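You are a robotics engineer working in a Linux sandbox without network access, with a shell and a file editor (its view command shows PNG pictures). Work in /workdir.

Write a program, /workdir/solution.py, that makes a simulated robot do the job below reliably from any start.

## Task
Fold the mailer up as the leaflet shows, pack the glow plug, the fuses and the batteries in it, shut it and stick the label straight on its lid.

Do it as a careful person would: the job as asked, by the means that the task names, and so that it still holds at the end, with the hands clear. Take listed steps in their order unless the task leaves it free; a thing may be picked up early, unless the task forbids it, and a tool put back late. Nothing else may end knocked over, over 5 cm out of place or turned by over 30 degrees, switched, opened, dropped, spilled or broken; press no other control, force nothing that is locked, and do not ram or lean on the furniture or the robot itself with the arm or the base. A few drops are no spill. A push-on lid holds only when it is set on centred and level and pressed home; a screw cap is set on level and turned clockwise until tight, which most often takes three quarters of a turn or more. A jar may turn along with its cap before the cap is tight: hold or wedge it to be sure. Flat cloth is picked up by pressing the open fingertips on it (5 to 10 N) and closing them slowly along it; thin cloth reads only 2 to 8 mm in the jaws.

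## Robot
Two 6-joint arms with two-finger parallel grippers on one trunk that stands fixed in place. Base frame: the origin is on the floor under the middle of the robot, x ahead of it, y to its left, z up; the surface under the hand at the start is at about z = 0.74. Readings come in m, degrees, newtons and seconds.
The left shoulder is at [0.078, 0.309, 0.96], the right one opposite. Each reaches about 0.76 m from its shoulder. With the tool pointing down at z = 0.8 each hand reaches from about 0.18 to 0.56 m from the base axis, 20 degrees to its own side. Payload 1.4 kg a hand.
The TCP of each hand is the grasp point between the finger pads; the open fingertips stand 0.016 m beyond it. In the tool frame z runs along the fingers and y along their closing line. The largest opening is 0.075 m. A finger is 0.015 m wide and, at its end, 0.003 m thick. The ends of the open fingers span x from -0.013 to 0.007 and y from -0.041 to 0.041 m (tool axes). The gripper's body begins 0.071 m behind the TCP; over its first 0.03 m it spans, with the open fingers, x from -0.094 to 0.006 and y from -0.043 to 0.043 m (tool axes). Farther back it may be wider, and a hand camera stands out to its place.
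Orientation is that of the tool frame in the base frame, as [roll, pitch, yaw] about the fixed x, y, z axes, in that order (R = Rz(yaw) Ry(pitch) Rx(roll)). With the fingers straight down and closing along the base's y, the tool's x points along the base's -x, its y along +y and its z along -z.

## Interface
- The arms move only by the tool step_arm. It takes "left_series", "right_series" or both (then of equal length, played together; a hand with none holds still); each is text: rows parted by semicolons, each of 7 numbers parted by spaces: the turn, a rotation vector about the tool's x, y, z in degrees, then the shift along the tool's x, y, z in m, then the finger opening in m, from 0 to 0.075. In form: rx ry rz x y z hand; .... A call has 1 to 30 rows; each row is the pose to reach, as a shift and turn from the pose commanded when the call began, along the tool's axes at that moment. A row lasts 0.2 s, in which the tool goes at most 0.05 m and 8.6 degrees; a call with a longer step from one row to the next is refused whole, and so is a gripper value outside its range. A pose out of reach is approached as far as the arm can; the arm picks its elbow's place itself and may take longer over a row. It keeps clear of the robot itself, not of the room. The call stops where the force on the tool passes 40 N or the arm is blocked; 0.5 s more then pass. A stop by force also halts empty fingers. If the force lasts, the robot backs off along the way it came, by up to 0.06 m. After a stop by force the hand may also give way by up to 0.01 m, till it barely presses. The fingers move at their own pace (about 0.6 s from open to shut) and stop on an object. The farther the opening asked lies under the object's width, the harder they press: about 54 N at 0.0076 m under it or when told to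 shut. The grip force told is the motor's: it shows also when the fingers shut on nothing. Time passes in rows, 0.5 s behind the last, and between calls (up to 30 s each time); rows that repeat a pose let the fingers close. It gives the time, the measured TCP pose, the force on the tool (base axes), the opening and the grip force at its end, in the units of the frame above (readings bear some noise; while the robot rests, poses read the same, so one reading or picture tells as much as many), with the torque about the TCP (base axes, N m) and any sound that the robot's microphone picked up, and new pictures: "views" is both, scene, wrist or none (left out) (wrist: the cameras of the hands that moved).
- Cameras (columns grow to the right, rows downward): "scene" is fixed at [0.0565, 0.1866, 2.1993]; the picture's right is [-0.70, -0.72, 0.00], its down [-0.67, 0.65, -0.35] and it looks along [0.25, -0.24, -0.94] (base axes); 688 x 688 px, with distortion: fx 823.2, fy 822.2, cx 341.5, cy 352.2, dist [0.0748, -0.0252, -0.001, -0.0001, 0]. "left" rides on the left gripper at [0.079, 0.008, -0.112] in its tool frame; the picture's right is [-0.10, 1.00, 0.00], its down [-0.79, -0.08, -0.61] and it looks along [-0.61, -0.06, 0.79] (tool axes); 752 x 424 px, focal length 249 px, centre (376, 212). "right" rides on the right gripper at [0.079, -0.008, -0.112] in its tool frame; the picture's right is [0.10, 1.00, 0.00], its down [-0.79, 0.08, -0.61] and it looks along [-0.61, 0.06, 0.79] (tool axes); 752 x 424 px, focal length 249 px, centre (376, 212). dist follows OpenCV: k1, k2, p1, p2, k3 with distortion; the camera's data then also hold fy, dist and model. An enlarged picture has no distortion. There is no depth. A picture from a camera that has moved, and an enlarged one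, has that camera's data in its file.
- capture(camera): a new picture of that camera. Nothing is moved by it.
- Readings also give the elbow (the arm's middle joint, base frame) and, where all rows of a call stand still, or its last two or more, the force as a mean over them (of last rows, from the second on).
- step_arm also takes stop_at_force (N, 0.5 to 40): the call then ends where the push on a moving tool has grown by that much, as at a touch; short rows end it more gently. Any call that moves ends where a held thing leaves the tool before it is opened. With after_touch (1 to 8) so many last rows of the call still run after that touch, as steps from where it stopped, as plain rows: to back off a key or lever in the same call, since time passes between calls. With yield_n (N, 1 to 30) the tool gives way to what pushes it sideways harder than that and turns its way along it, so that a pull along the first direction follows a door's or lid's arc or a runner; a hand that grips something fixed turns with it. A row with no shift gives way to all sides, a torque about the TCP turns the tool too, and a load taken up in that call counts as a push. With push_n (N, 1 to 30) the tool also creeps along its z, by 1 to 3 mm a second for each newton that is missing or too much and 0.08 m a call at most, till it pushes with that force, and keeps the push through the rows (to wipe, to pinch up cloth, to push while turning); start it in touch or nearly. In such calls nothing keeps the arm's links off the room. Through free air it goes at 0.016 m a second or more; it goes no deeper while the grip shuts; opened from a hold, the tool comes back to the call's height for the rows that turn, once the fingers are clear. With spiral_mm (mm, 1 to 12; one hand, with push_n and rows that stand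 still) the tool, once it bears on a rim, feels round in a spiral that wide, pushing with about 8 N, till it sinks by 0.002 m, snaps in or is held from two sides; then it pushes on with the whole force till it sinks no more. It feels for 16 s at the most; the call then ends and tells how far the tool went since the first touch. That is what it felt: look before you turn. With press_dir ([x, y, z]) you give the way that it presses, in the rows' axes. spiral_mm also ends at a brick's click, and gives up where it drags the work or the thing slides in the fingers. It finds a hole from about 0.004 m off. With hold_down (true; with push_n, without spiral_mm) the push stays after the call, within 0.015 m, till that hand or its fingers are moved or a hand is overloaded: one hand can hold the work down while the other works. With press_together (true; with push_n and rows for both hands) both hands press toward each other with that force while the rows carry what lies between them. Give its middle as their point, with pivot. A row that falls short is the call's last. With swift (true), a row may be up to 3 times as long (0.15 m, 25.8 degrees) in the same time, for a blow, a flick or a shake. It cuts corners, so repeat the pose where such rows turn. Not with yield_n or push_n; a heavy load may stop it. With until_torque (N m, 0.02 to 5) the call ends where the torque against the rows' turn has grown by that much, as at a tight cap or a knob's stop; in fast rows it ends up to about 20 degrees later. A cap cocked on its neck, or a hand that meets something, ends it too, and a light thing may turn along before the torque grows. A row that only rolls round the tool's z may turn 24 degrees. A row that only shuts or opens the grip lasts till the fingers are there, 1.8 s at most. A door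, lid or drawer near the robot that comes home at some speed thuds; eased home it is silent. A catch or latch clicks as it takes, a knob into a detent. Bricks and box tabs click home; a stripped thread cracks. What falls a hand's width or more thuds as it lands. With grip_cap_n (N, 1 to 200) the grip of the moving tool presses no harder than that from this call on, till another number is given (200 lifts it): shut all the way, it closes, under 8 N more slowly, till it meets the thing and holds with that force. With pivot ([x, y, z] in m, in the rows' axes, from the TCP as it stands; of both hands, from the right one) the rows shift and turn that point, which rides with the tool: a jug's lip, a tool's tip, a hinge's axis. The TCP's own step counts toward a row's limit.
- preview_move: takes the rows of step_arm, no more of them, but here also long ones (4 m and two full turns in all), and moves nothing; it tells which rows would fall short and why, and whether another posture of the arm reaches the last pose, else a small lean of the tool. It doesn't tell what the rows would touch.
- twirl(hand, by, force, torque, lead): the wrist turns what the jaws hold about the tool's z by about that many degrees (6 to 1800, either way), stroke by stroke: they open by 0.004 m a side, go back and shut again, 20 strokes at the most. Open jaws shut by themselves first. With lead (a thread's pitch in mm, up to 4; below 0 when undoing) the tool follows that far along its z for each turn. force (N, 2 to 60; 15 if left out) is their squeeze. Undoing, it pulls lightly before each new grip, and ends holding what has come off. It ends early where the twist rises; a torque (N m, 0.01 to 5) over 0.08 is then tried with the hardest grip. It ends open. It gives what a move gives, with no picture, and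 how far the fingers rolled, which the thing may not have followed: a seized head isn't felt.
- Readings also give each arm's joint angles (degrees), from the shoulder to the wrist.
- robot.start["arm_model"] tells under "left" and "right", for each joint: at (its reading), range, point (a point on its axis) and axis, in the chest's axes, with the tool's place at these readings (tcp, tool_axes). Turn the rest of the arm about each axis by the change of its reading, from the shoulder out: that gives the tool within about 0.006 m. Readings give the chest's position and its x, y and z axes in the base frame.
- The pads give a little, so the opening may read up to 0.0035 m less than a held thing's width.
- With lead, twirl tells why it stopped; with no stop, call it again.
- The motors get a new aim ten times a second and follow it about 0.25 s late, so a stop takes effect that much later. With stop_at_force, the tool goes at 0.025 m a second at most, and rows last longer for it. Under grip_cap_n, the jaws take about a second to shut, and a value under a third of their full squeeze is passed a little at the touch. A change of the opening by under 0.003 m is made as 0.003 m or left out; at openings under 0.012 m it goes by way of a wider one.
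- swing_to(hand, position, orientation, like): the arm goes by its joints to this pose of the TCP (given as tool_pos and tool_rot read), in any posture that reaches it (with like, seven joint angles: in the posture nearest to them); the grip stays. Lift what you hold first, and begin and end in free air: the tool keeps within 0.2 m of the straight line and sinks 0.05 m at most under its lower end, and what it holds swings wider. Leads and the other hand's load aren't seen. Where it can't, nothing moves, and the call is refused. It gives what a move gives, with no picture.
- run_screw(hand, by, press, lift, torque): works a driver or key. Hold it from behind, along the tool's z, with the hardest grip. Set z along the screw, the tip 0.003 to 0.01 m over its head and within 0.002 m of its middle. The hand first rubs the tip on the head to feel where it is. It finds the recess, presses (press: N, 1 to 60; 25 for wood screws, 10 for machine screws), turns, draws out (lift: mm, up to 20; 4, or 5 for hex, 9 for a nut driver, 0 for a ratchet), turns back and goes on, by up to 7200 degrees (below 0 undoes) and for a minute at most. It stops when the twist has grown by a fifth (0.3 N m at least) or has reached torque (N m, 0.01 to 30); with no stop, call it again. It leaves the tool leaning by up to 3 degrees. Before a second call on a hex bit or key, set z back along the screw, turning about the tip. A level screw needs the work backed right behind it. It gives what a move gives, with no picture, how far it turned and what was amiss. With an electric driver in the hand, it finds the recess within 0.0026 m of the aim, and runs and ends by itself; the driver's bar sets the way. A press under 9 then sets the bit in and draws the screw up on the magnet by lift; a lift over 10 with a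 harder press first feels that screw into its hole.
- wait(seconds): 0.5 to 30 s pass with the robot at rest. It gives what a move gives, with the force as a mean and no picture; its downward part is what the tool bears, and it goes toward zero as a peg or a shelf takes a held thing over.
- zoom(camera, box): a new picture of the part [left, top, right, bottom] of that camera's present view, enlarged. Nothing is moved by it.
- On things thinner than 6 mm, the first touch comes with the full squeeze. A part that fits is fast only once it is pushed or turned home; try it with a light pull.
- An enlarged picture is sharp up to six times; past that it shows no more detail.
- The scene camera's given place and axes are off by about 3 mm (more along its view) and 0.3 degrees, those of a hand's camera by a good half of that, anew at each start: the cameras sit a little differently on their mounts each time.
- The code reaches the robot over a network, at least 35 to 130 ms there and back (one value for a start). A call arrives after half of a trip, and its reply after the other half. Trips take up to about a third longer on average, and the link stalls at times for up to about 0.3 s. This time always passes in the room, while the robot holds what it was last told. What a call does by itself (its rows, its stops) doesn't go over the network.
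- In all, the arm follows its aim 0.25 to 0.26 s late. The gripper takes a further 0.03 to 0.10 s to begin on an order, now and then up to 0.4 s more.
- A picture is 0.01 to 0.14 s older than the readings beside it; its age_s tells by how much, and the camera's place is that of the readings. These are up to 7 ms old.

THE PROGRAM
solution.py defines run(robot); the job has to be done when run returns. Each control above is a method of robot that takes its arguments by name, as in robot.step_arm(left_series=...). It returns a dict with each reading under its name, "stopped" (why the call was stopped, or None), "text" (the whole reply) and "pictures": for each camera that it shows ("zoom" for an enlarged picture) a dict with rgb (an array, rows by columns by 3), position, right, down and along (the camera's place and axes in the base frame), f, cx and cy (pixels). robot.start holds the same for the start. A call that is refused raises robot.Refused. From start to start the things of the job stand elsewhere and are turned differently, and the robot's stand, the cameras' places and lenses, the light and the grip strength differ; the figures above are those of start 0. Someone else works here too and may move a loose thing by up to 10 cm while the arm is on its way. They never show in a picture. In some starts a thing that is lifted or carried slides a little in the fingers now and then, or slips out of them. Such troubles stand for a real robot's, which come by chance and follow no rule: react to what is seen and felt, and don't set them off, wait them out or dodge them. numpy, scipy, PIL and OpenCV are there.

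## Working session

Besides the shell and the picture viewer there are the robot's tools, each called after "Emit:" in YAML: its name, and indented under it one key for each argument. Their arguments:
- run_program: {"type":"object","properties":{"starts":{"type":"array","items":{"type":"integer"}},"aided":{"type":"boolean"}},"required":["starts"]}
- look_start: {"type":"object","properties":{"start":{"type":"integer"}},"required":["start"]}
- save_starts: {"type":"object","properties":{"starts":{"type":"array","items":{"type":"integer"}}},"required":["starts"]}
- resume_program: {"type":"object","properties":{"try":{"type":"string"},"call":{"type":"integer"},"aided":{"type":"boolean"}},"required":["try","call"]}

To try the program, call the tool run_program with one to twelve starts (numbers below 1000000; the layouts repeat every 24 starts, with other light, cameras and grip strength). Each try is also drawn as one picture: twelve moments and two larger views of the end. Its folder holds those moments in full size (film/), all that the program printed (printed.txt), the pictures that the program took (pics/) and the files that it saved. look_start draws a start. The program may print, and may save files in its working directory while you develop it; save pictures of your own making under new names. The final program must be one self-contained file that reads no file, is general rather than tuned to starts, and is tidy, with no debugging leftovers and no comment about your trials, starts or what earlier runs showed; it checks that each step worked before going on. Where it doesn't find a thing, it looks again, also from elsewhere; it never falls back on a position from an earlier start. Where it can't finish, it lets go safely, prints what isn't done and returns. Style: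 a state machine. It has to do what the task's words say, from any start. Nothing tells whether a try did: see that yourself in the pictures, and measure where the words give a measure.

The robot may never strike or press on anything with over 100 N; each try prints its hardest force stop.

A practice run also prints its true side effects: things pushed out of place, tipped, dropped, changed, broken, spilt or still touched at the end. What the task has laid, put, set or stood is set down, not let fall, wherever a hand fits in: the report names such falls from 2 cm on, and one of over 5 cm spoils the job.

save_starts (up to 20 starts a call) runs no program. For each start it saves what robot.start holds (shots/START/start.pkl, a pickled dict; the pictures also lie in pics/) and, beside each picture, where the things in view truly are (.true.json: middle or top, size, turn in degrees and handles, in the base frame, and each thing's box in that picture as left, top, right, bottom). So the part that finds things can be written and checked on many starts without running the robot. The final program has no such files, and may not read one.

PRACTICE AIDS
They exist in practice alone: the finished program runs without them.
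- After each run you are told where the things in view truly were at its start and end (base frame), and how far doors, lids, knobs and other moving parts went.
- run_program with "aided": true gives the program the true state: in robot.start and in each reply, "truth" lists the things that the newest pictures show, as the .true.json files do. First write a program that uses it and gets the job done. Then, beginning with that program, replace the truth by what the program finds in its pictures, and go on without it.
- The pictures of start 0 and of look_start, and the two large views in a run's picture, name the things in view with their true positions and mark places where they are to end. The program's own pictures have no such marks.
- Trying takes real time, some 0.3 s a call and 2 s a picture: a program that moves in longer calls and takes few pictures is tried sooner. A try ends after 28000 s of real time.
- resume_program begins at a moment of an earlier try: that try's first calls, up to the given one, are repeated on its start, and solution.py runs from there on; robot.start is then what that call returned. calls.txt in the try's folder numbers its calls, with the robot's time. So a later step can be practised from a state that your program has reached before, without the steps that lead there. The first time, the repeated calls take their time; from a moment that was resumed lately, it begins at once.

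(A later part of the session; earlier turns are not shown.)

```bash
cd /workdir; cat src/30_vision.py src/40_skills.py
```

```text
# ---------------------------------------------------------------- pictures

class Picture:
    """One picture with its camera's data, and the colour measures that tell card from the rest."""

    def __init__(self, data, camera):
        self.camera = camera
        self.rgb = np.asarray(data['rgb'])
        self.size = np.array(self.rgb.shape[1::-1])
        self.focal = np.array([data['f'], data.get('fy', data['f'])])
        self.centre = np.array([data['cx'], data['cy']]) - 0.5
        self.distortion = data.get('dist')
        self.pose = pose(np.array(data['position']) * 1000 - UP * TABLE_Z,
                         rigid([data['right'], data['down'], data['along']]))
        self.log = np.log(cv2.GaussianBlur(self.rgb.astype(np.float32), (0, 0), 0.8) + 10)
        self.light = self.log.mean(2)
        self.warmth = self.log[..., 0] - self.log[..., 2]
        counts, edges = np.histogram(self.warmth[self.light > 4.2], np.arange(-0.4, 0.4, 0.02))
        self.card_warmth = edges[counts.argmax()] + 0.25
        self.dark = 3.8 if camera == 'scene' else np.median(self.light[300:380, 320:430]) + 0.35

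    def pixels(self, X, C):
        """Where points appear to a camera whose pose, in the points' frame, is C."""
        Y = (X - C[:3, 3]) @ C[:3, :3]
        x = Y[..., :2] / np.maximum(Y[..., 2:], 1)
        if self.distortion is not None:
            k1, k2, p1, p2, k3 = self.distortion
            r, a, b = np.minimum((x * x).sum(-1, keepdims=True), 1), x[..., :1], x[..., 1:]
            x = x * (1 + k1 * r + k2 * r ** 2 + k3 * r ** 3) + np.concatenate(
                [2 * p1 * a * b + p2 * (r + 2 * a * a), p1 * (r + 2 * b * b) + 2 * p2 * a * b], -1)
        return x * self.focal + self.centre

    def is_card(self):
        green = (self.log[..., 0] - self.log[..., 1]) / np.maximum(self.warmth, 0.01)
        return (self.warmth > self.card_warmth) & (self.warmth < self.card_warmth + 0.75) & (green < 0.6) & (self.light > 3.8)

    def shows(self, U, border=3):
        return ((U > border) & (U < self.size - 1 - border)).all(-1)

    @staticmethod
    def sample(layer, U):
        return map_coordinates(layer, [U[..., 1], U[..., 0]], order=1, mode='nearest')


def edge_places(angles, chosen, faces):
    """Edge samples in the mailer's frame, on the given faces of the card, and their panels' axes."""
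    frames = panel_frames(angles)
    F = np.array([frames[name] for name in PANELS])[EDGE_PANEL[chosen]]
    local = EDGE_POINT[chosen] + np.outer(faces, UP * HALF)
    return np.einsum('nij,nj->ni', F[:, :3, :3], local) + F[:, :3, 3], F[:, :3, :3]


def edges_in_view(picture, C, angles):
    """The edge samples a camera sees: number, face, pixel, outward normal, and whether no card lies behind."""
    eye, frames = C[:3, 3], panel_frames(angles)
    X, R = edge_places(angles, slice(None), np.zeros(len(EDGE_PANEL)))
    distance = np.linalg.norm(eye - X, axis=1)
    facing = ((eye - X) * R[:, :, 2]).sum(1) / distance
    faces = np.sign(facing)
    X = X + faces[:, None] * HALF * R[:, :, 2]
    U = picture.pixels(X, C)
    along = picture.pixels(X + np.einsum('nij,nj->ni', R, EDGE_TANGENT), C) - U
    out = picture.pixels(X + np.einsum('nij,nj->ni', R, EDGE_OUT), C) - U
    length = np.linalg.norm(along, axis=1) + 1e-9
    N = np.c_[along[:, 1], -along[:, 0]] / length[:, None]
    N *= np.sign((N * out).sum(1))[:, None]
    folded = np.array([abs(angles.get(name, 0)) > 35 for name in PANELS])[EDGE_PANEL]
    seen = np.flatnonzero(((X - eye) @ C[:3, 2] > 25) & picture.shows(U) & (abs(facing) > 0.08)
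                          & (length * distance > 0.25 * picture.focal[0]) & (folded | ~EDGE_IS_CREASE))
    seen = seen[(1 - card_met(frames, eye, X[seen], EDGE_PANEL[seen])[0]) * distance[seen] < 1.5]
    beyond = X[seen] + (N[seen] @ C[:3, :2].T) * (3.5 + distance[seen, None] / picture.focal[0])
    return seen, faces[seen], U[seen], N[seen], card_met(frames, eye, beyond)[1] < 0


def nudged(C, x, about):
    R = turn(x[3:6])
    return pose(about + R @ (C[:3, 3] - about) + x[:3], R @ C[:3, :3])


class EdgeFit:
    """Fits a camera's pose in the mailer's frame, and some crease angles, to the edges in a picture."""

    def __init__(self, picture, C, about, spread, angles, loose, start, reaches):
        self.picture, self.C, self.about, self.first_angles, self.loose = picture, C, about, angles, list(loose)
        self.x = np.array(start, float)
        self.prior = np.diag(np.r_[np.zeros(6), [1 / loose[name] ** 2 for name in self.loose]])
        self.prior[:6, :6] = np.linalg.inv(spread)
        self.matched = self.missed = 0
        self.covariance = np.linalg.inv(self.prior)
        for reach in reaches:
            self.improve(reach)
        self.angles = self.state(self.x)[1]

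    def state(self, x):
        angles = dict(self.first_angles)
        for name, change in zip(self.loose, x[6:]):
            angles[name] += change
        return nudged(self.C, x, self.about), angles

    def candidates(self, U, N, rim, reach):
        """Along each normal: where edges lie, how strong they are, and whether a hand hides the place."""
        picture = self.picture
        s = np.arange(-reach - 1.5, reach + 1.6, 0.5)
        line = U[:, None] + s[None, :, None] * N[:, None]
        warmth, light = picture.sample(picture.warmth, line), picture.sample(picture.light, line)
        card = (warmth > picture.card_warmth) & (light > 3.8)
        rim_step = (warmth[:, :-4] - warmth[:, 4:]) * card[:, :-4]
        inner_step = 2 * abs(light[:, :-4] - light[:, 4:]) * card[:, :-4]
        step = np.where(rim[:, None], rim_step, inner_step)
        before, middle, after = step[:, :-2], step[:, 1:-1], step[:, 2:]
        peak = (middle >= before) & (middle > after) & (middle > 0.12)
        place = s[3:-3] + 0.25 * (before - after) / np.minimum(before - 2 * middle + after, -1e-6)
        hidden = picture.sample(picture.light, U - 3 * N) < picture.dark
        return np.where(peak, place, 0), peak * np.minimum(middle / 0.25, 1), hidden

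    def improve(self, reach):
        seen, faces, U, N, rim = edges_in_view(self.picture, *self.state(self.x))
        if reach > 8:
            seen, faces, U, N, rim = seen[rim], faces[rim], U[rim], N[rim], rim[rim]
        if len(seen) < 10:
            return

        def offsets(x):
            C, angles = self.state(x)
            return ((self.picture.pixels(edge_places(angles, seen, faces)[0], C) - U) * N).sum(1)

        place, strength, hidden = self.candidates(U, N, rim, reach)
        J, change, each = slope(offsets, self.x), np.zeros(len(self.x)), np.arange(len(seen))
        for scale in reach * np.array([0.7, 0.5, 0.4, 0.3, 0.3]):
            score = strength / (1 + ((place - (J @ change)[:, None]) / scale) ** 2) ** 2
            best = score.argmax(1)
            weight = score[each, best] * np.where(rim, 1, 0.5) / (4 * scale ** 2 + 1)
            H = J.T @ (J * weight[:, None]) + self.prior
            change = np.linalg.solve(H, J.T @ (weight * place[each, best]) - self.prior @ self.x)
        self.x = self.x + change
        self.covariance = np.linalg.inv(H)
        good = (strength[each, best] > 0) & (abs(place[each, best] - J @ change) < 1.5)
        self.matched, self.missed = int(good.sum()), int((~good & ~hidden & rim).sum())
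        self.marks = U, good, rim, hidden, seen

    @property
    def merit(self):
        return self.matched - self.missed - self.x @ self.prior @ self.x


# ---------------------------------------------------------------- what is known

class Tracker:
    """A Kalman filter on the arms' joint offsets, the cameras' mounts and the mailer's place; and its creases."""

    OFFSETS = {'left': slice(0, 6), 'right': slice(9, 15)}
    MOUNTS = {'left': slice(6, 9), 'right': slice(15, 18)}
    SCENE, PLACE = slice(18, 24), slice(24, 27)
    UNMODELLED = np.diag([1.0, 1.0, 1.0, 0.25, 0.25, 0.25]) ** 2

    def __init__(self, rig):
        self.rig = rig
        self.x = np.zeros(27)
        arm = [1.2, 1.2, 1.5, 2.0, 2.0, 2.0, 1.0, 1.0, 1.0]
        self.P = np.diag(arm + arm + [3, 3, 5, 0.3, 0.3, 0.3] + [100, 100, 30]) ** 2
        self.angles = {name: 0.0 for name in PANELS[1:]}
        self.postures = {name: arm.angles for name, arm in rig.arms.items()}

    @property
    def M(self):
        return flat_pose(*self.x[self.PLACE])

    def place(self, x, y, yaw, shift=10, twist=3):
        """The mailer is now about here."""
        self.x[self.PLACE] = x, y, yaw
        self.P[self.PLACE, :] = self.P[:, self.PLACE] = 0
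        self.disturb(shift, twist)

    def disturb(self, shift, twist):
        self.P[self.PLACE, self.PLACE] += np.diag([shift, shift, twist]) ** 2

    def camera(self, picture, x=None):
        """The true pose of the camera that has just taken this picture."""
        x = self.x if x is None else x
        if picture.camera == 'scene':
            error = x[self.SCENE]
            return picture.pose @ pose(error[:3], turn(error[3:]))
        arm = self.rig.arms[picture.camera]
        mount = inv(arm.forward(arm.angles)) @ picture.pose
        return arm.true_pose(x[self.OFFSETS[arm.name]]) @ mount @ pose(x[self.MOUNTS[arm.name]])

    def search(self, picture, middle, span, twist):
        """The place (x, y, yaw) within these bounds at which the mailer's shape covers the most card."""
        C = self.camera(picture)
        frames = panel_frames(self.angles)
        X, R = edge_places(self.angles, slice(None, None, 5), np.zeros(len(EDGE_PANEL[::5])))
        out = np.einsum('nij,nj->ni', R, EDGE_OUT[::5])
        bare = card_met(frames, apply(inv(self.M), C[:3, 3]), X + 12 * out)[1] < 0
        points = np.vstack([X - 12 * out, (X + 12 * out)[bare]])
        weights = np.r_[np.ones(len(X)), -np.ones(bare.sum())]
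        card = np.where(picture.is_card(), 1, -0.4).astype(np.float32)

        def best(middle, span, twist, step):
            blur = 0.4 * step * picture.focal[0] / np.linalg.norm(C[:3, 3] - [*middle[:2], 0])
            layer = cv2.copyMakeBorder(cv2.GaussianBlur(card, (0, 0), blur), 1, 1, 1, 1, cv2.BORDER_CONSTANT, 0)
            steps = np.arange(-span, span + 1, step)
            places = np.array([(middle[0] + x, middle[1] + y, 0) for x in steps for y in steps])
            found = []
            for yaw in middle[2] + np.arange(-twist, twist + 1, step / 2):
                U = picture.pixels(places[:, None] + points @ turn(UP * yaw).T, C)
                U = np.clip(U + 1.5, 0, picture.size + 1).astype(int)
                scores = layer[U[..., 1], U[..., 0]] @ weights
                found.append((scores.max(), *places[scores.argmax(), :2], yaw))
            return sorted(found, reverse=True)

        return max(best(rough[1:], 18, 9, 6)[0] for rough in best(middle, span, twist, 20)[:5])[1:]

    def observe(self, picture, loose=None, guesses=({},)):
        """Fits the mailer to a picture. loose: the creases that may have changed, and by about how much."""
        loose = loose or {}
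        if picture.camera in HANDS:
            now, joints = self.rig.arms[picture.camera].angles, self.OFFSETS[picture.camera]
            moved, self.postures[picture.camera] = abs(now - self.postures[picture.camera]), now
            self.P[joints, joints] += np.diag(np.minimum(0.1 + 0.012 * moved + 0.008 * moved.max(), 0.9) ** 2)

        def relative(x):
            return inv(flat_pose(*x[self.PLACE])) @ self.camera(picture, x)

        C = relative(self.x)
        about = np.zeros(3) if picture.camera == 'scene' else C[:3, 3] + 150 * C[:3, 2]

        def deviation(x):
            D = relative(x) @ inv(C)
            return np.r_[apply(D, about) - about, turn_of(D[:3, :3])]

        J = slope(deviation, self.x)
        spread = J @ self.P @ J.T + self.UNMODELLED
        fits = [EdgeFit(picture, C, about, spread, self.angles, loose,
                        np.r_[np.zeros(6), [guess.get(name, 0) for name in loose]], reaches + [8, 5, 3, 3])
                for guess in guesses for reaches in ([12], [40, 30, 20, 12])]
        fit = self.last_fit = max(fits, key=lambda f: f.merit)
        if fit.matched < 50 or fit.missed > 0.6 * fit.matched:
            return False
        gain = self.P @ J.T @ np.linalg.inv(spread)
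        self.x = self.x + gain @ fit.x[:6]
        self.P = self.P - gain @ (spread - fit.covariance[:6, :6]) @ gain.T
        self.angles = fit.angles
        for name, arm in self.rig.arms.items():
            change = self.x[self.OFFSETS[name]] - arm.offset
            arm.offset, arm.aim = arm.offset + change, arm.aim + change
        return True



# ---------------------------------------------------------------- skills

HOLD = 24       # the force with which a hand holds the mailer down
CARD = 2 * HALF


class Worker:
    """The movements that the job is made of. Poses are given in the mailer's frame."""

    def __init__(self, robot):
        self.rig = Rig(robot)
        self.left, self.right = self.rig.arms['left'], self.rig.arms['right']
        self.mailer = Tracker(self.rig)

    def at(self, T):
        return self.mailer.M @ T

    def way(self, v):
        return self.mailer.M[:3, :3] @ v

    def where(self, arm):
        return inv(self.mailer.M) @ arm.true_pose()

    def over(self, arm, T, height, opening=0):
        """The path up to a height and on to the place above T."""
        path = Path(arm)
        if path.pose[2, 3] < height - 5:
            path.by(UP * (height - path.pose[2, 3]))
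        return path.grip(opening).swing(self.at(shifted(T, UP * (height - T[2, 3]))))

    def park(self, arm):
        """The path to a place at the hand's own side, from which its camera overlooks the table."""
        path = Path(arm)
        if path.pose[2, 3] < 90:
            path.by(UP * (90 - path.pose[2, 3]))
        return path.swing(pose([300, 290 * arm.side, 190], attitude(125 * arm.side, (150 * arm.side, 12))))

    def look(self, arm, loose=None, guesses=({},)):
        """Checks the mailer's place and creases with a hand's camera, and seeks the mailer if it is elsewhere."""
        picture = self.rig.picture(arm.name)
        if self.mailer.observe(picture, loose, guesses):
            return
        known = self.mailer.x[Tracker.PLACE].copy()
        for picture in (picture, self.rig.picture('scene')):
            self.mailer.place(*self.mailer.search(picture, known, 120, 60), 8, 3)
            if self.mailer.observe(picture, loose, guesses):
                return
        self.mailer.place(*known)
        raise Trouble('the mailer is not to be seen')

    def hold(self, arm, T, against=NO_FORCE):
        """The path on which a hand comes down on the card and presses."""
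        T = self.at(T)
        return Path(arm).to(shifted(T, UP * 10)).to(T, -UP * 3).to(T, self.way(against) - UP * HOLD, rows=2)

    def on_edge(self, panel, x, angles, R, overlap):
        """The pose of shut fingers that bear on a panel's free edge from outside, and the panel's two directions."""
        F, away = panel_frames({**self.mailer.angles, **angles})[panel], AWAY[panel]
        edge = away * (OUTLINE[panel] @ away[:2]).max() + abs(np.cross(away, UP)) * x
        along, normal = F[:3, :3] @ away, F[:3, 2]
        inward = -R[:, 1] * np.sign(R[:, 1] @ away)
        face = unit(np.cross(np.cross(away, UP), inward))
        face = unit(face * -np.sign(face @ R[:, 2]) + 0.17 * inward)
        tip = apply(F, edge - UP * HALF) - overlap * (face if face @ normal > 0 else along)
        return pose(tip - 3 * inward, R), along, normal

    def stroke(self, arm, track, start, goal, inward, onward, error=NO_FORCE):
        """Takes the fingers along a track from one crease angle to another, and tells the angle reached.

        They push along the arc and towards the crease, and harder while they lag behind.
        """
        path = Path(arm)
        for angle in np.linspace(start, goal, int(abs(goal - start) / 14) + 2)[1:]:
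            T, along, normal = track(angle)
            path.to(self.at(shifted(T, error)), self.way(normal * onward * min(1, (angle - start) / 15) - along * inward))
        angles = np.arange(start, goal + 30)
        places = np.array([track(angle)[0][:3, 3] for angle in angles]) + error
        for _ in range(3):
            self.rig.play(path)
            misses = np.linalg.norm(places - self.where(arm)[:3, 3], axis=1)
            reached = angles[misses.argmin()]
            REP('   stroke %.0f/%.0f off %.0f' % (reached, goal, misses.min()), arm)
            if misses.min() > 12 or reached > goal - 3 - inward / 2:
                break
            more = min(2, 0.15 * np.linalg.norm(T[:3, 3] + error - self.where(arm)[:3, 3]))
            path = Path(arm).by(NO_FORCE, force=arm.force + self.way(normal) * more)
        return reached

    def release(self, arm, track, angle, back=35):
        """Lets the card spring back and leaves it."""
        path = Path(arm)
        for angle in np.linspace(angle, max(angle - back, 0), 4)[1:]:
            T, along, normal = track(angle)
            path.to(self.at(T))
        self.rig.play(path.by(self.way(along * 10 - normal * 12 * (normal[2] < 0.8))).by(self.way(along) * 15 + UP * 10))

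    def lift(self, arm, panel, x, R, goal, inward, onward, shape=None):
        """Sets shut fingers on the table beside a panel's edge, pushes against it and carries it along its arc."""
        away, angles = AWAY[panel], self.mailer.angles
        shape = shape or (lambda angle: {panel: angle})
        start = angles[next(iter(shape(0)))]
        touch = self.on_edge(panel, x, {}, R, 0)[0]
        overlap = np.clip((touch[2, 3] - standing(R, 0, 0)[2, 3]) / -R[2, 2], 0, 18)
        touch = self.on_edge(panel, x, {}, R, overlap)[0]
        beside, push = shifted(touch, away * 8), -self.way(away) * inward
        down = -UP * (3.5 if overlap < 4 else 1 if overlap < 18 else 0)
        path = Path(arm).to(self.at(shifted(beside, away * overlap + UP * (8 + overlap)))).to(self.at(beside), down, rows=2)
        self.rig.play(path.to(self.at(touch), push + down, rows=3).dwell())
        error = np.clip(self.where(arm)[:3, 3] - touch[:3, 3], -6, 6)
        LOG('touch', overlap, error)

        def track(angle):
            return self.on_edge(panel, x, shape(angle), R, overlap)

        reached = self.stroke(arm, track, start, goal, inward, onward, error)
        self.release(arm, track, reached)
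        return reached
```

```bash
cd /workdir; cat dev/over.py dev/mk.py dev/x1.py dev/x2.py dev/off.py dev/dry.py dev/sheet.py
```

```text
# ======== DEV OVERLAY
import os, io, pickle, base64, zlib, traceback
np.set_printoptions(precision=1, suppress=True, linewidth=200)
DEV = type('D', (), {})()
DEV.log = None; DEV.n = 0; DEV.t = 0; DEV.truth = {}; DEV.live = {}; DEV.k = 0; DEV.worker = None; DEV.trace = 0; DEV.pics = True; DEV.more = 0
def LOG(*a):
    if DEV.log is None: DEV.log = open('log.txt', 'w')
    print('%5.1f' % DEV.t, *[('%.1f' % x if isinstance(x, (float, np.floating)) else x) for x in a], file=DEV.log, flush=True)
def start_number():
    import re
    return int(re.findall(r'start(\d+)', os.getcwd())[-1])
def variant(): return start_number() // 24
def short(n): return ''.join(w[0].upper() if w in ('left', 'right') else w[:2] for w in n.split())
TN = {'front': 'front wall', 'back': 'back wall', 'lid': 'lid', 'flap': 'tuck flap'}
for _s in ('left ', 'right '):
    TN.update({_s + 'front ear': _s + 'front ear', _s + 'back ear': _s + 'back ear', _s + 'outer': _s + 'outer wall', _s + 'top': _s + 'wall top', _s + 'inner': _s + 'inner wall', _s + 'wing': _s + 'lid wing'})
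def true_angles(): return {n: DEV.live['mailer ' + TN[n]]['now'] for n in PANELS[1:] if 'mailer ' + TN[n] in DEV.live}
def fmt(a, lim=.9): return ' '.join('%s=%.0f' % (short(n), v) for n, v in a.items() if abs(v) > lim)
def true_place():
    m = DEV.live.get('mailer')
    return '' if m is None else '@%.0f,%.0f,%.0f t%.0f' % (m['centre'][0] * 1000, m['centre'][1] * 1000, m['yaw'], m['tilt'])
class Proxy:
    def __init__(s, r): s.r = r; s.start = r.start; s.note(r.start)
    def note(s, x):
        DEV.t = x.get('t', DEV.t)
        if x.get('truth') is not None:
            DEV.live = {t['name']: t for t in x['truth']}; DEV.truth.update(DEV.live)
    def __getattr__(s, n):
        def f(**k):
            x = getattr(s.r, n)(**k); DEV.n += 1; s.note(x)
            if x.get('stopped'): LOG('STOPPED', x['stopped'])
            for line in x.get('text', '').split('\n'):
                if any(w in line.lower() for w in ('sound', 'heard', 'click', 'thud', 'microph')): LOG('TEXT', line[:200])
            return x
        return f
def hull(opening):
    P = [finger_points(opening)[::7]]; w = 46 + opening * .32
    P.append([(x, y, z) for x in np.linspace(-95, 5, 9) for y in np.linspace(-w, w, 8) for z in (-87, -106)])
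    P.append([(-45 + 30 * cos(a), 30 * sin(a), z) for a in range(0, 360, 30) for z in range(-110, -240, -15)])
    P.append([(x, y, z) for x in range(0, 101, 14) for y in (-22, 0, 22) for z in (-124, -150)])
    return np.vstack(P)
def card_gap(X, angles):
    best = (999, '')
    for n, F in panel_frames(angles).items():
        Y = apply(inv(F), X); d = np.hypot(np.maximum(outside(OUTLINE[n], Y), 0), Y[:, 2]).min() - HALF
        best = min(best, (d, n))
    return best
def REP(tag, *arms):
    w = DEV.worker; o = []
    for a in arms:
        o += [a.name[0], w.where(a)[:3, 3], 'aim', (inv(w.mailer.M) @ a.forward(a.aim))[:3, 3], 'F', w.mailer.M[:3, :3].T @ a.felt] + (['w', a.width] if a.width > 1 else [])
    LOG(tag, *o, '|', fmt(true_angles()), true_place())
def SNAP(r=170, p=None):
    w = DEV.worker
    if not DEV.pics: return
    pic = DEV.scene; p = w.mailer.M[:3, 3] + UP * 40 if p is None else p
    u = pic.pixels(p, pic.pose); r = r * pic.focal[0] / np.linalg.norm(p - pic.pose[:3, 3])
    w.rig.robot.zoom(camera='scene', box=[int(max(0, u[0] - r)), int(max(0, u[1] - r)), int(min(688, u[0] + r)), int(min(688, u[1] + r))])
_observe = Tracker.observe
def observe(self, picture, loose=None, guesses=({},)):
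    if not getattr(DEV, 'dry', 0):
        os.makedirs('obs', exist_ok=True); b = io.BytesIO(); self.rig.heard = self.rig.heard[-3000:]
        Pk(b).dump((self, {k: getattr(picture, k) for k in ('camera', 'focal', 'centre', 'distortion', 'pose')}, cv2.imencode('.png', picture.rgb)[1], loose, guesses, DEV.live))
        open('obs/%03d.pkl' % (DEV.k + 1), 'wb').write(b.getvalue())
    before = self.x[24:].copy(); ok = _observe(self, picture, loose, guesses); f = self.last_fit; DEV.k += 1
    if picture.camera == 'scene': DEV.scene = Picture.__new__(Picture); DEV.scene.__dict__ = {k: getattr(picture, k) for k in ('pose', 'focal', 'centre', 'distortion')}
    T = true_angles(); d = self.x[24:] - before
    LOG('  see%d' % DEV.k, picture.camera[0], 'ok' if ok else 'FAIL', '%d/%d' % (f.matched, f.missed), 'd%.0f,%.0f,%.0f' % tuple(d), *([f.x[:6]] if DEV.more else []), ' '.join('%s=%.0f(%s)' % (short(n), f.angles[n], '%.0f' % T[n] if n in T else '') for n in (loose or {})))
    I = picture.rgb[..., ::-1].copy()
    if hasattr(f, 'marks'):
        for u, g, s, h in zip(*f.marks[:4]): cv2.circle(I, tuple(np.round(u).astype(int).tolist()), 1, ((0, 255, 0) if s else (255, 200, 0)) if g else ((128, 128, 128) if h else (0, 0, 255) if s else (255, 0, 255)), -1)
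    os.makedirs('fit', exist_ok=True); cv2.imwrite('fit/%03d.jpg' % DEV.k, I)
    return ok
Tracker.observe = observe
_play = Rig.play
def play(self, *paths, **options):
    from scipy.spatial import cKDTree
    w = DEV.worker; n = max(len(p.rows) for p in paths); worst = [(999, 0), (999, 0, ''), (999, 0)]
    for p in paths: p.dwell(n - len(p.rows))
    for i in range(n):
        H = {a.name: apply(a.forward(a.aim), hull(a.opening)) for a in self.arms.values()}
        for p in paths:
            H[p.arm.name] = X = apply(p.arm.forward(p.rows[i][0]), hull(p.rows[i][2]))
            body = X[hull(p.rows[i][2])[:, 2] < -45]; d, name = card_gap(apply(inv(w.mailer.M), body), w.mailer.angles)
            worst[1] = min(worst[1], (d, i, p.arm.name[0] + ':' + name), (body[:, 2].min(), i, 'table'))
            low = X[X[:, 2] < 190]
            if len(low): worst[2] = min(worst[2], (low[:, 0].min(), i))
        worst[0] = min(worst[0], (cKDTree(H['left']).query(H['right'])[0].min(), i))
    if worst[0][0] < 30: LOG('   !hands %.0f row %d/%d' % (*worst[0], n))
    if worst[1][0] < 8: LOG('   !card %.0f row %d %s' % worst[1], n)
    if worst[2][0] < 175: LOG('   !shelf %.0f row %d' % worst[2])
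    if not DEV.trace: return _play(self, *paths, **options)
    first, step = DEV.trace; DEV.trace = 0; first = first % n
    cuts = sorted({0, n, *range(first, n, step)})
    for a, b in zip(cuts, cuts[1:]):
        part = []
        for p in paths:
            q = Path(p.arm); q.rows = p.rows[a:b]; part.append(q)
        _play(self, *part, **options); REP('    r%d' % b, *[p.arm for p in paths])
Rig.play = play
class Pk(pickle.Pickler):
    def persistent_id(s, o):
        if isinstance(o, type) and globals().get(o.__name__) is o and o.__name__ != 'Rotation': return ('c', o.__name__)
        if isinstance(o, Proxy): return ('robot',)
        if type(o).__name__ == 'EdgeFit': return ('none',)
class Un(pickle.Unpickler):
    def persistent_load(s, p): return globals()[p[1]] if p[0] == 'c' else DEV.robot if p[0] == 'robot' else None
def SAVE(name):
    DEV.worker.rig.heard = ''
    b = io.BytesIO(); Pk(b).dump((name, DEV.worker, DEV.n, DEV.k, DEV.scene.__dict__, DEV.truth))
    open('state_%d_%d_%s.pkl' % (start_number(), round(DEV.t * 10), name), 'wb').write(b.getvalue()); LOG('== SAVED', name, 'call', DEV.n)
STATES = {}
def begin(robot, make):
    """returns (worker, name of the saved state or None)"""
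    DEV.robot = Proxy(robot)
    if DEV.t > 0.5:
        key = min((k for k in STATES if k[0] == start_number()), key=lambda k: abs(k[1] - DEV.t * 10))
        name, DEV.worker, DEV.n, DEV.k, sc, tr = Un(io.BytesIO(zlib.decompress(base64.b64decode(STATES[key])))).load()
        DEV.scene = Picture.__new__(Picture); DEV.scene.__dict__ = sc; DEV.truth = {**tr, **DEV.truth}; LOG('resumed', key, name)
        return DEV.worker, name
    DEV.worker = make(DEV.robot)
    return DEV.worker, None
def run(robot):
    try: experiment(robot)
    except Exception: LOG(traceback.format_exc()); print(traceback.format_exc()[-300:])
# usage: mk.py exp.py [run:statename ...]   builds solution.py from src + overlay + exp, embedding saved states
import sys,glob,zlib,base64,os
s=''.join(open(f).read() for f in sorted(glob.glob('/workdir/src/*.py')))
if len(sys.argv)>1:
    s+=open('/workdir/dev/over.py').read()+open('/workdir/dev/'+sys.argv[1]).read()
    for a in sys.argv[2:]:
        r,n=a.split(':')
        for f in sorted(glob.glob('/workdir/runs/%s_*/state_*_%s.pkl'%(r.zfill(3),n))):
            _,st,t,_=os.path.basename(f).split('_',3);d=os.path.dirname(f)
            s+='STATES[(%s,%s)]=%r\n'%(st,t,base64.b64encode(zlib.compress(open(f,'rb').read())))
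            print(os.path.basename(d),os.path.basename(f),[l.strip() for l in open(d+'/log.txt') if 'SAVED '+n+' ' in l and abs(float(l.split()[0])*10-int(t))<1])
open('/workdir/solution.py','w').write(s);compile(s,'solution.py','exec')
def survey(w):
    k=w.mailer;P=w.rig.robot.start['pictures'];p=Picture(P['scene'],'scene');k.place(450,0,0);k.place(*k.search(p,(450,0,0),200,180),6,3);k.observe(p)
    for h in HANDS: k.observe(Picture(P[h],h))
    for a in (w.left,w.right): w.rig.swing_to(a,pose([330,250*a.side,170],attitude(150*a.side)));LOG('swung',a.angles,a.aim-a.offset-a.posture(a.command))
def experiment(robot):
    w,name=begin(robot,Worker);v=variant();k=w.mailer;rig=w.rig
    survey(w)
    F,B=w.left,w.right;c=0;x=35
    def prep(panel,lifter,holder,H):
        T=w.on_edge(panel,x,{},attitude(c),0)[0]
        rig.play(w.over(holder,H,50),w.over(lifter,shifted(T,AWAY[panel]*12),40+T[2,3]))
        w.look(holder);w.look(lifter)
        rig.play(w.hold(holder,H,AWAY[panel]*6));REP('hold',holder)
    def see(arm,**g):
        k.angles.update(g);w.look(arm,{n:15 for n in g},[{n:d for n in g} for d in(-10,0,10)])
    def unhold(holder): rig.play(Path(holder).by(NO_FORCE,rows=2).by(UP*40))
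    def cheat(): 
        if not getattr(DEV,'dry',0): k.angles.update(true_angles())
    rel=w.release
    def release(arm,track,angle):
        for t in DEV.dwell: rig.robot.wait(seconds=t);REP('   dwell',arm)
        if DEV.press:
            T,al,n=track(180);rig.play(Path(arm).to(w.at(T),-UP*DEV.press,rows=3).dwell(2));REP('   pressed',arm)
        rel(arm,track,angle,angle*.65)
    w.release=release;DEV.dwell=[];DEV.press=0
    prep('front',F,B,standing(attitude(c,(90,35)),x,35,CARD))
    r=w.lift(F,'front',x,attitude(c,(-90,1)),36,14,6);cheat();REP('rest');w.look(F,{'front':10});cheat()
    for g,DEV.dwell,DEV.press in [[(90,[3,7],0),(135,[],0),(172,[],0),(172,[],20)],[(172,[],0),(172,[10],0),(172,[],20)]][v%2]:
        r=w.lift(F,'front',x,attitude(c,(-90,20)),g,2,4);cheat();REP('rest');w.look(F,{'front':10});cheat()
    for t in (10,30): rig.robot.wait(seconds=t);REP('waited')
def survey(w):
    k=w.mailer;P=w.rig.robot.start['pictures'];p=Picture(P['scene'],'scene');k.place(450,0,0);k.place(*k.search(p,(450,0,0),200,180),6,3);k.observe(p)
    for h in HANDS: k.observe(Picture(P[h],h))
def experiment(robot):
    w,name=begin(robot,Worker);v=variant();k=w.mailer;rig=w.rig;A=k.angles
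    survey(w)
    F,B=w.left,w.right;c=0;x=35;u=np.array([0,1.,0])
    H=standing(attitude(c,(90,30)),x,40,CARD)
    rig.play(w.over(B,H,50),w.over(F,pose([x,-125,0],attitude(c)),40));w.look(B);w.look(F)
    rig.play(w.hold(B,H,-u*4))
    cfg=[[(0,0),(0,4),(75,4),(0,-3),(30,10)],[(0,8),(0,14),(0,25),(20,20),(75,4)]][v%2]
    for op,lean in cfg:
        R=attitude(c,(-90,lean));s=np.sign(R[:,1]@u);off=R[:,1]*s*(op/2 if op else -3)   # contact corner -> hand
        def P(th,r=0):
            p=np.array([x,-56.6-(58.2+r)*cos(th),58.2*sin(th)+(3 if op else 6)*max(0,sin(lean))])
            return w.at(pose(p+off,R))
        rig.play(Path(F).grip(op).to(shifted(P(0,10),UP*25)).dwell(2));w.look(F,{'front':1})
        rig.play(Path(F).to(shifted(P(0,8),UP*8)).to(P(0,8),-2*UP,rows=2).to(P(0),w.way(u)*13-2*UP,rows=3).dwell())
        e=(inv(k.M)@F.true_pose())[:3,3]-(inv(k.M)@P(0))[:3,3];Rt=w.where(F)[:3,:3]
        o=[]
        for N in (13,10,7,5,3.5):
            th=14;d=np.array([0,cos(th),-sin(th)]);n=np.array([0,sin(th),cos(th)])
            rig.play(Path(F).to(shifted(P(th),w.way(e)),w.way(N*d+(3.2+1.3*(N==13))*n)))
            a=true_angles().get('front',-99);p=w.where(F)[:3,3]-e-(inv(k.M)@P(0))[:3,3];f=k.M[:3,:3].T@F.felt
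            o.append('[N%.0f a%.0f creep%.1f in%.1f]'%(-f[1],a,p[2]-58.2*sin(a),p[1]-58.2*(1-cos(a))))
            if a<4 and p[2]>8: break
        rig.play(Path(F).to(shifted(P(0,10),UP*25)))
        LOG('CFG',op,lean,'true lean %.1f'%np.degrees(Rt[1,2]),e,*o,'rest',true_angles().get('front'))
import glob,json,pickle,time,sys
for f in sorted(glob.glob('/workdir/src/*.py')): exec(compile(open(f).read(),f,'exec'))
np.set_printoptions(precision=1,suppress=True,linewidth=200)
class Fake:
    def __init__(s,n): s.start=pickle.load(open('/workdir/shots/%d/start.pkl'%n,'rb'))
def truth(n):
    d={}
    for f in glob.glob('/workdir/shots/%d/pics/*.true.json'%n):
        for t in json.load(open(f))['things']: d[t['name']]=t
    return d
import io
class Un(pickle.Unpickler):
    def persistent_load(s,p): return globals().get(p[1],Worker) if p[0]=='c' else None
def obs(f):
    k,d,png,loose,guesses,live=Un(open(f,'rb')).load();C=d['pose']
    data=dict(rgb=cv2.imdecode(png,1),f=d['focal'][0],fy=d['focal'][1],cx=d['centre'][0]+.5,cy=d['centre'][1]+.5,dist=d['distortion'],position=(C[:3,3]+UP*TABLE_Z)/1000,right=C[:3,0],down=C[:3,1],along=C[:3,2])
    return k,Picture(data,d['camera']),loose,guesses,live
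def drawfit(p,f):
    I=p.rgb[...,::-1].copy()
    for u,g,s,h in zip(*f.marks[:4]): cv2.circle(I,tuple(np.round(u).astype(int).tolist()),1,((0,255,0) if s else (255,200,0)) if g else ((128,128,128) if h else (0,0,255) if s else (255,0,255)),-1)
    return I
def tile(ims,cols,w,name='/workdir/dev/a.png'):
    ims=[cv2.resize(i,(w,int(w*.564)),interpolation=cv2.INTER_AREA) for i in ims];ims+=[ims[0]*0]*(-len(ims)%cols)
    cv2.imwrite(name,np.vstack([np.hstack(ims[i:i+cols]) for i in range(0,len(ims),cols)]))
# runs solution.py against a kinematic stand-in (no physics; looks are skipped)
import sys,os,pickle,glob,json,numpy as np
from scipy.spatial.transform import Rotation
for n in map(int,sys.argv[1:]):
    d='/tmp/dry/start%d'%n;os.makedirs(d,exist_ok=True);os.chdir(d)
    G={};exec(compile(open('/workdir/solution.py').read(),'solution.py','exec'),G)
    class Robot:
        def __init__(s):
            s.start=pickle.load(open('/workdir/shots/%d/start.pkl'%(n%24),'rb'));s.now={k:v for k,v in s.start.items() if k.startswith(('left_','right_','t'))and k!='text'};s.now['stopped']=None
        def step_arm(s,**k):
            for h in('left','right'):
                if h+'_series' in k: rows=len(k[h+'_series'].split(';'))
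            s.now['t']+=.2*rows+.6;return dict(s.now)
        def capture(s,camera): return dict(s.now,pictures=s.start['pictures'])
        def swing_to(s,**k): s.now['t']+=2;return dict(s.now)
        def zoom(s,**k): return dict(s.now)
        def wait(s,**k): return dict(s.now)
    G['DEV'].pics=False;G['DEV'].log=sys.stdout;G['DEV'].dry=True
    take=G['Rig'].take
    def take2(self,r):
        for a in self.arms.values(): a.angles=a.aim-a.offset+G['GEAR_GIVE']*a.torques(a.aim,a.force);a.reading=a.forward(a.angles);a.width=max(a.opening,0)
        return r
    def sw(self,a,T): a.aim=a.posture(T)+a.offset;a.command=T;take2(self,None)
    G['Rig'].swing_to=sw;G['Rig'].take=take2;G['Worker'].look=lambda *a,**k:None;G['REP']=lambda *a:G['LOG'](a[0])
    G['run'](Robot())
import sys,glob,os
from PIL import Image,ImageDraw
# usage: sheet.py run pattern cols width [indices...]
run=sys.argv[1]
if run=='last': run=sorted(glob.glob('/workdir/runs/*'),key=lambda p:int(os.path.basename(p).split('_')[0]))[-1]
else: run=glob.glob('/workdir/runs/%s_*'%run.zfill(3))[0]
f=sorted(glob.glob(run+'/'+sys.argv[2]));f=[x for x in f if x.endswith(('png','jpg')) and not os.path.basename(x).startswith('000')]
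if len(sys.argv)>5: f=eval('f[%s]'%sys.argv[5]) if ':' in sys.argv[5] else [f[int(i)] for i in sys.argv[5:]]
cols=int(sys.argv[3]);w=int(sys.argv[4]);ims=[Image.open(x).convert('RGB') for x in f]
ims=[i.resize((w,int(i.size[1]*w/i.size[0])),Image.LANCZOS) for i in ims]
rows=[ims[i:i+cols] for i in range(0,len(ims),cols)];H=[max(i.size[1] for i in r) for r in rows]
o=Image.new('RGB',(cols*w,sum(H)));k=0
for j,r in enumerate(rows):
    for i,im in enumerate(r):
        ImageDraw.Draw(im).text((3,3),os.path.basename(f[k])[:-4],fill='yellow');k+=1;o.paste(im,(i*w,sum(H[:j])))
o.save('/workdir/dev/a.png');print(run,len(f))
```

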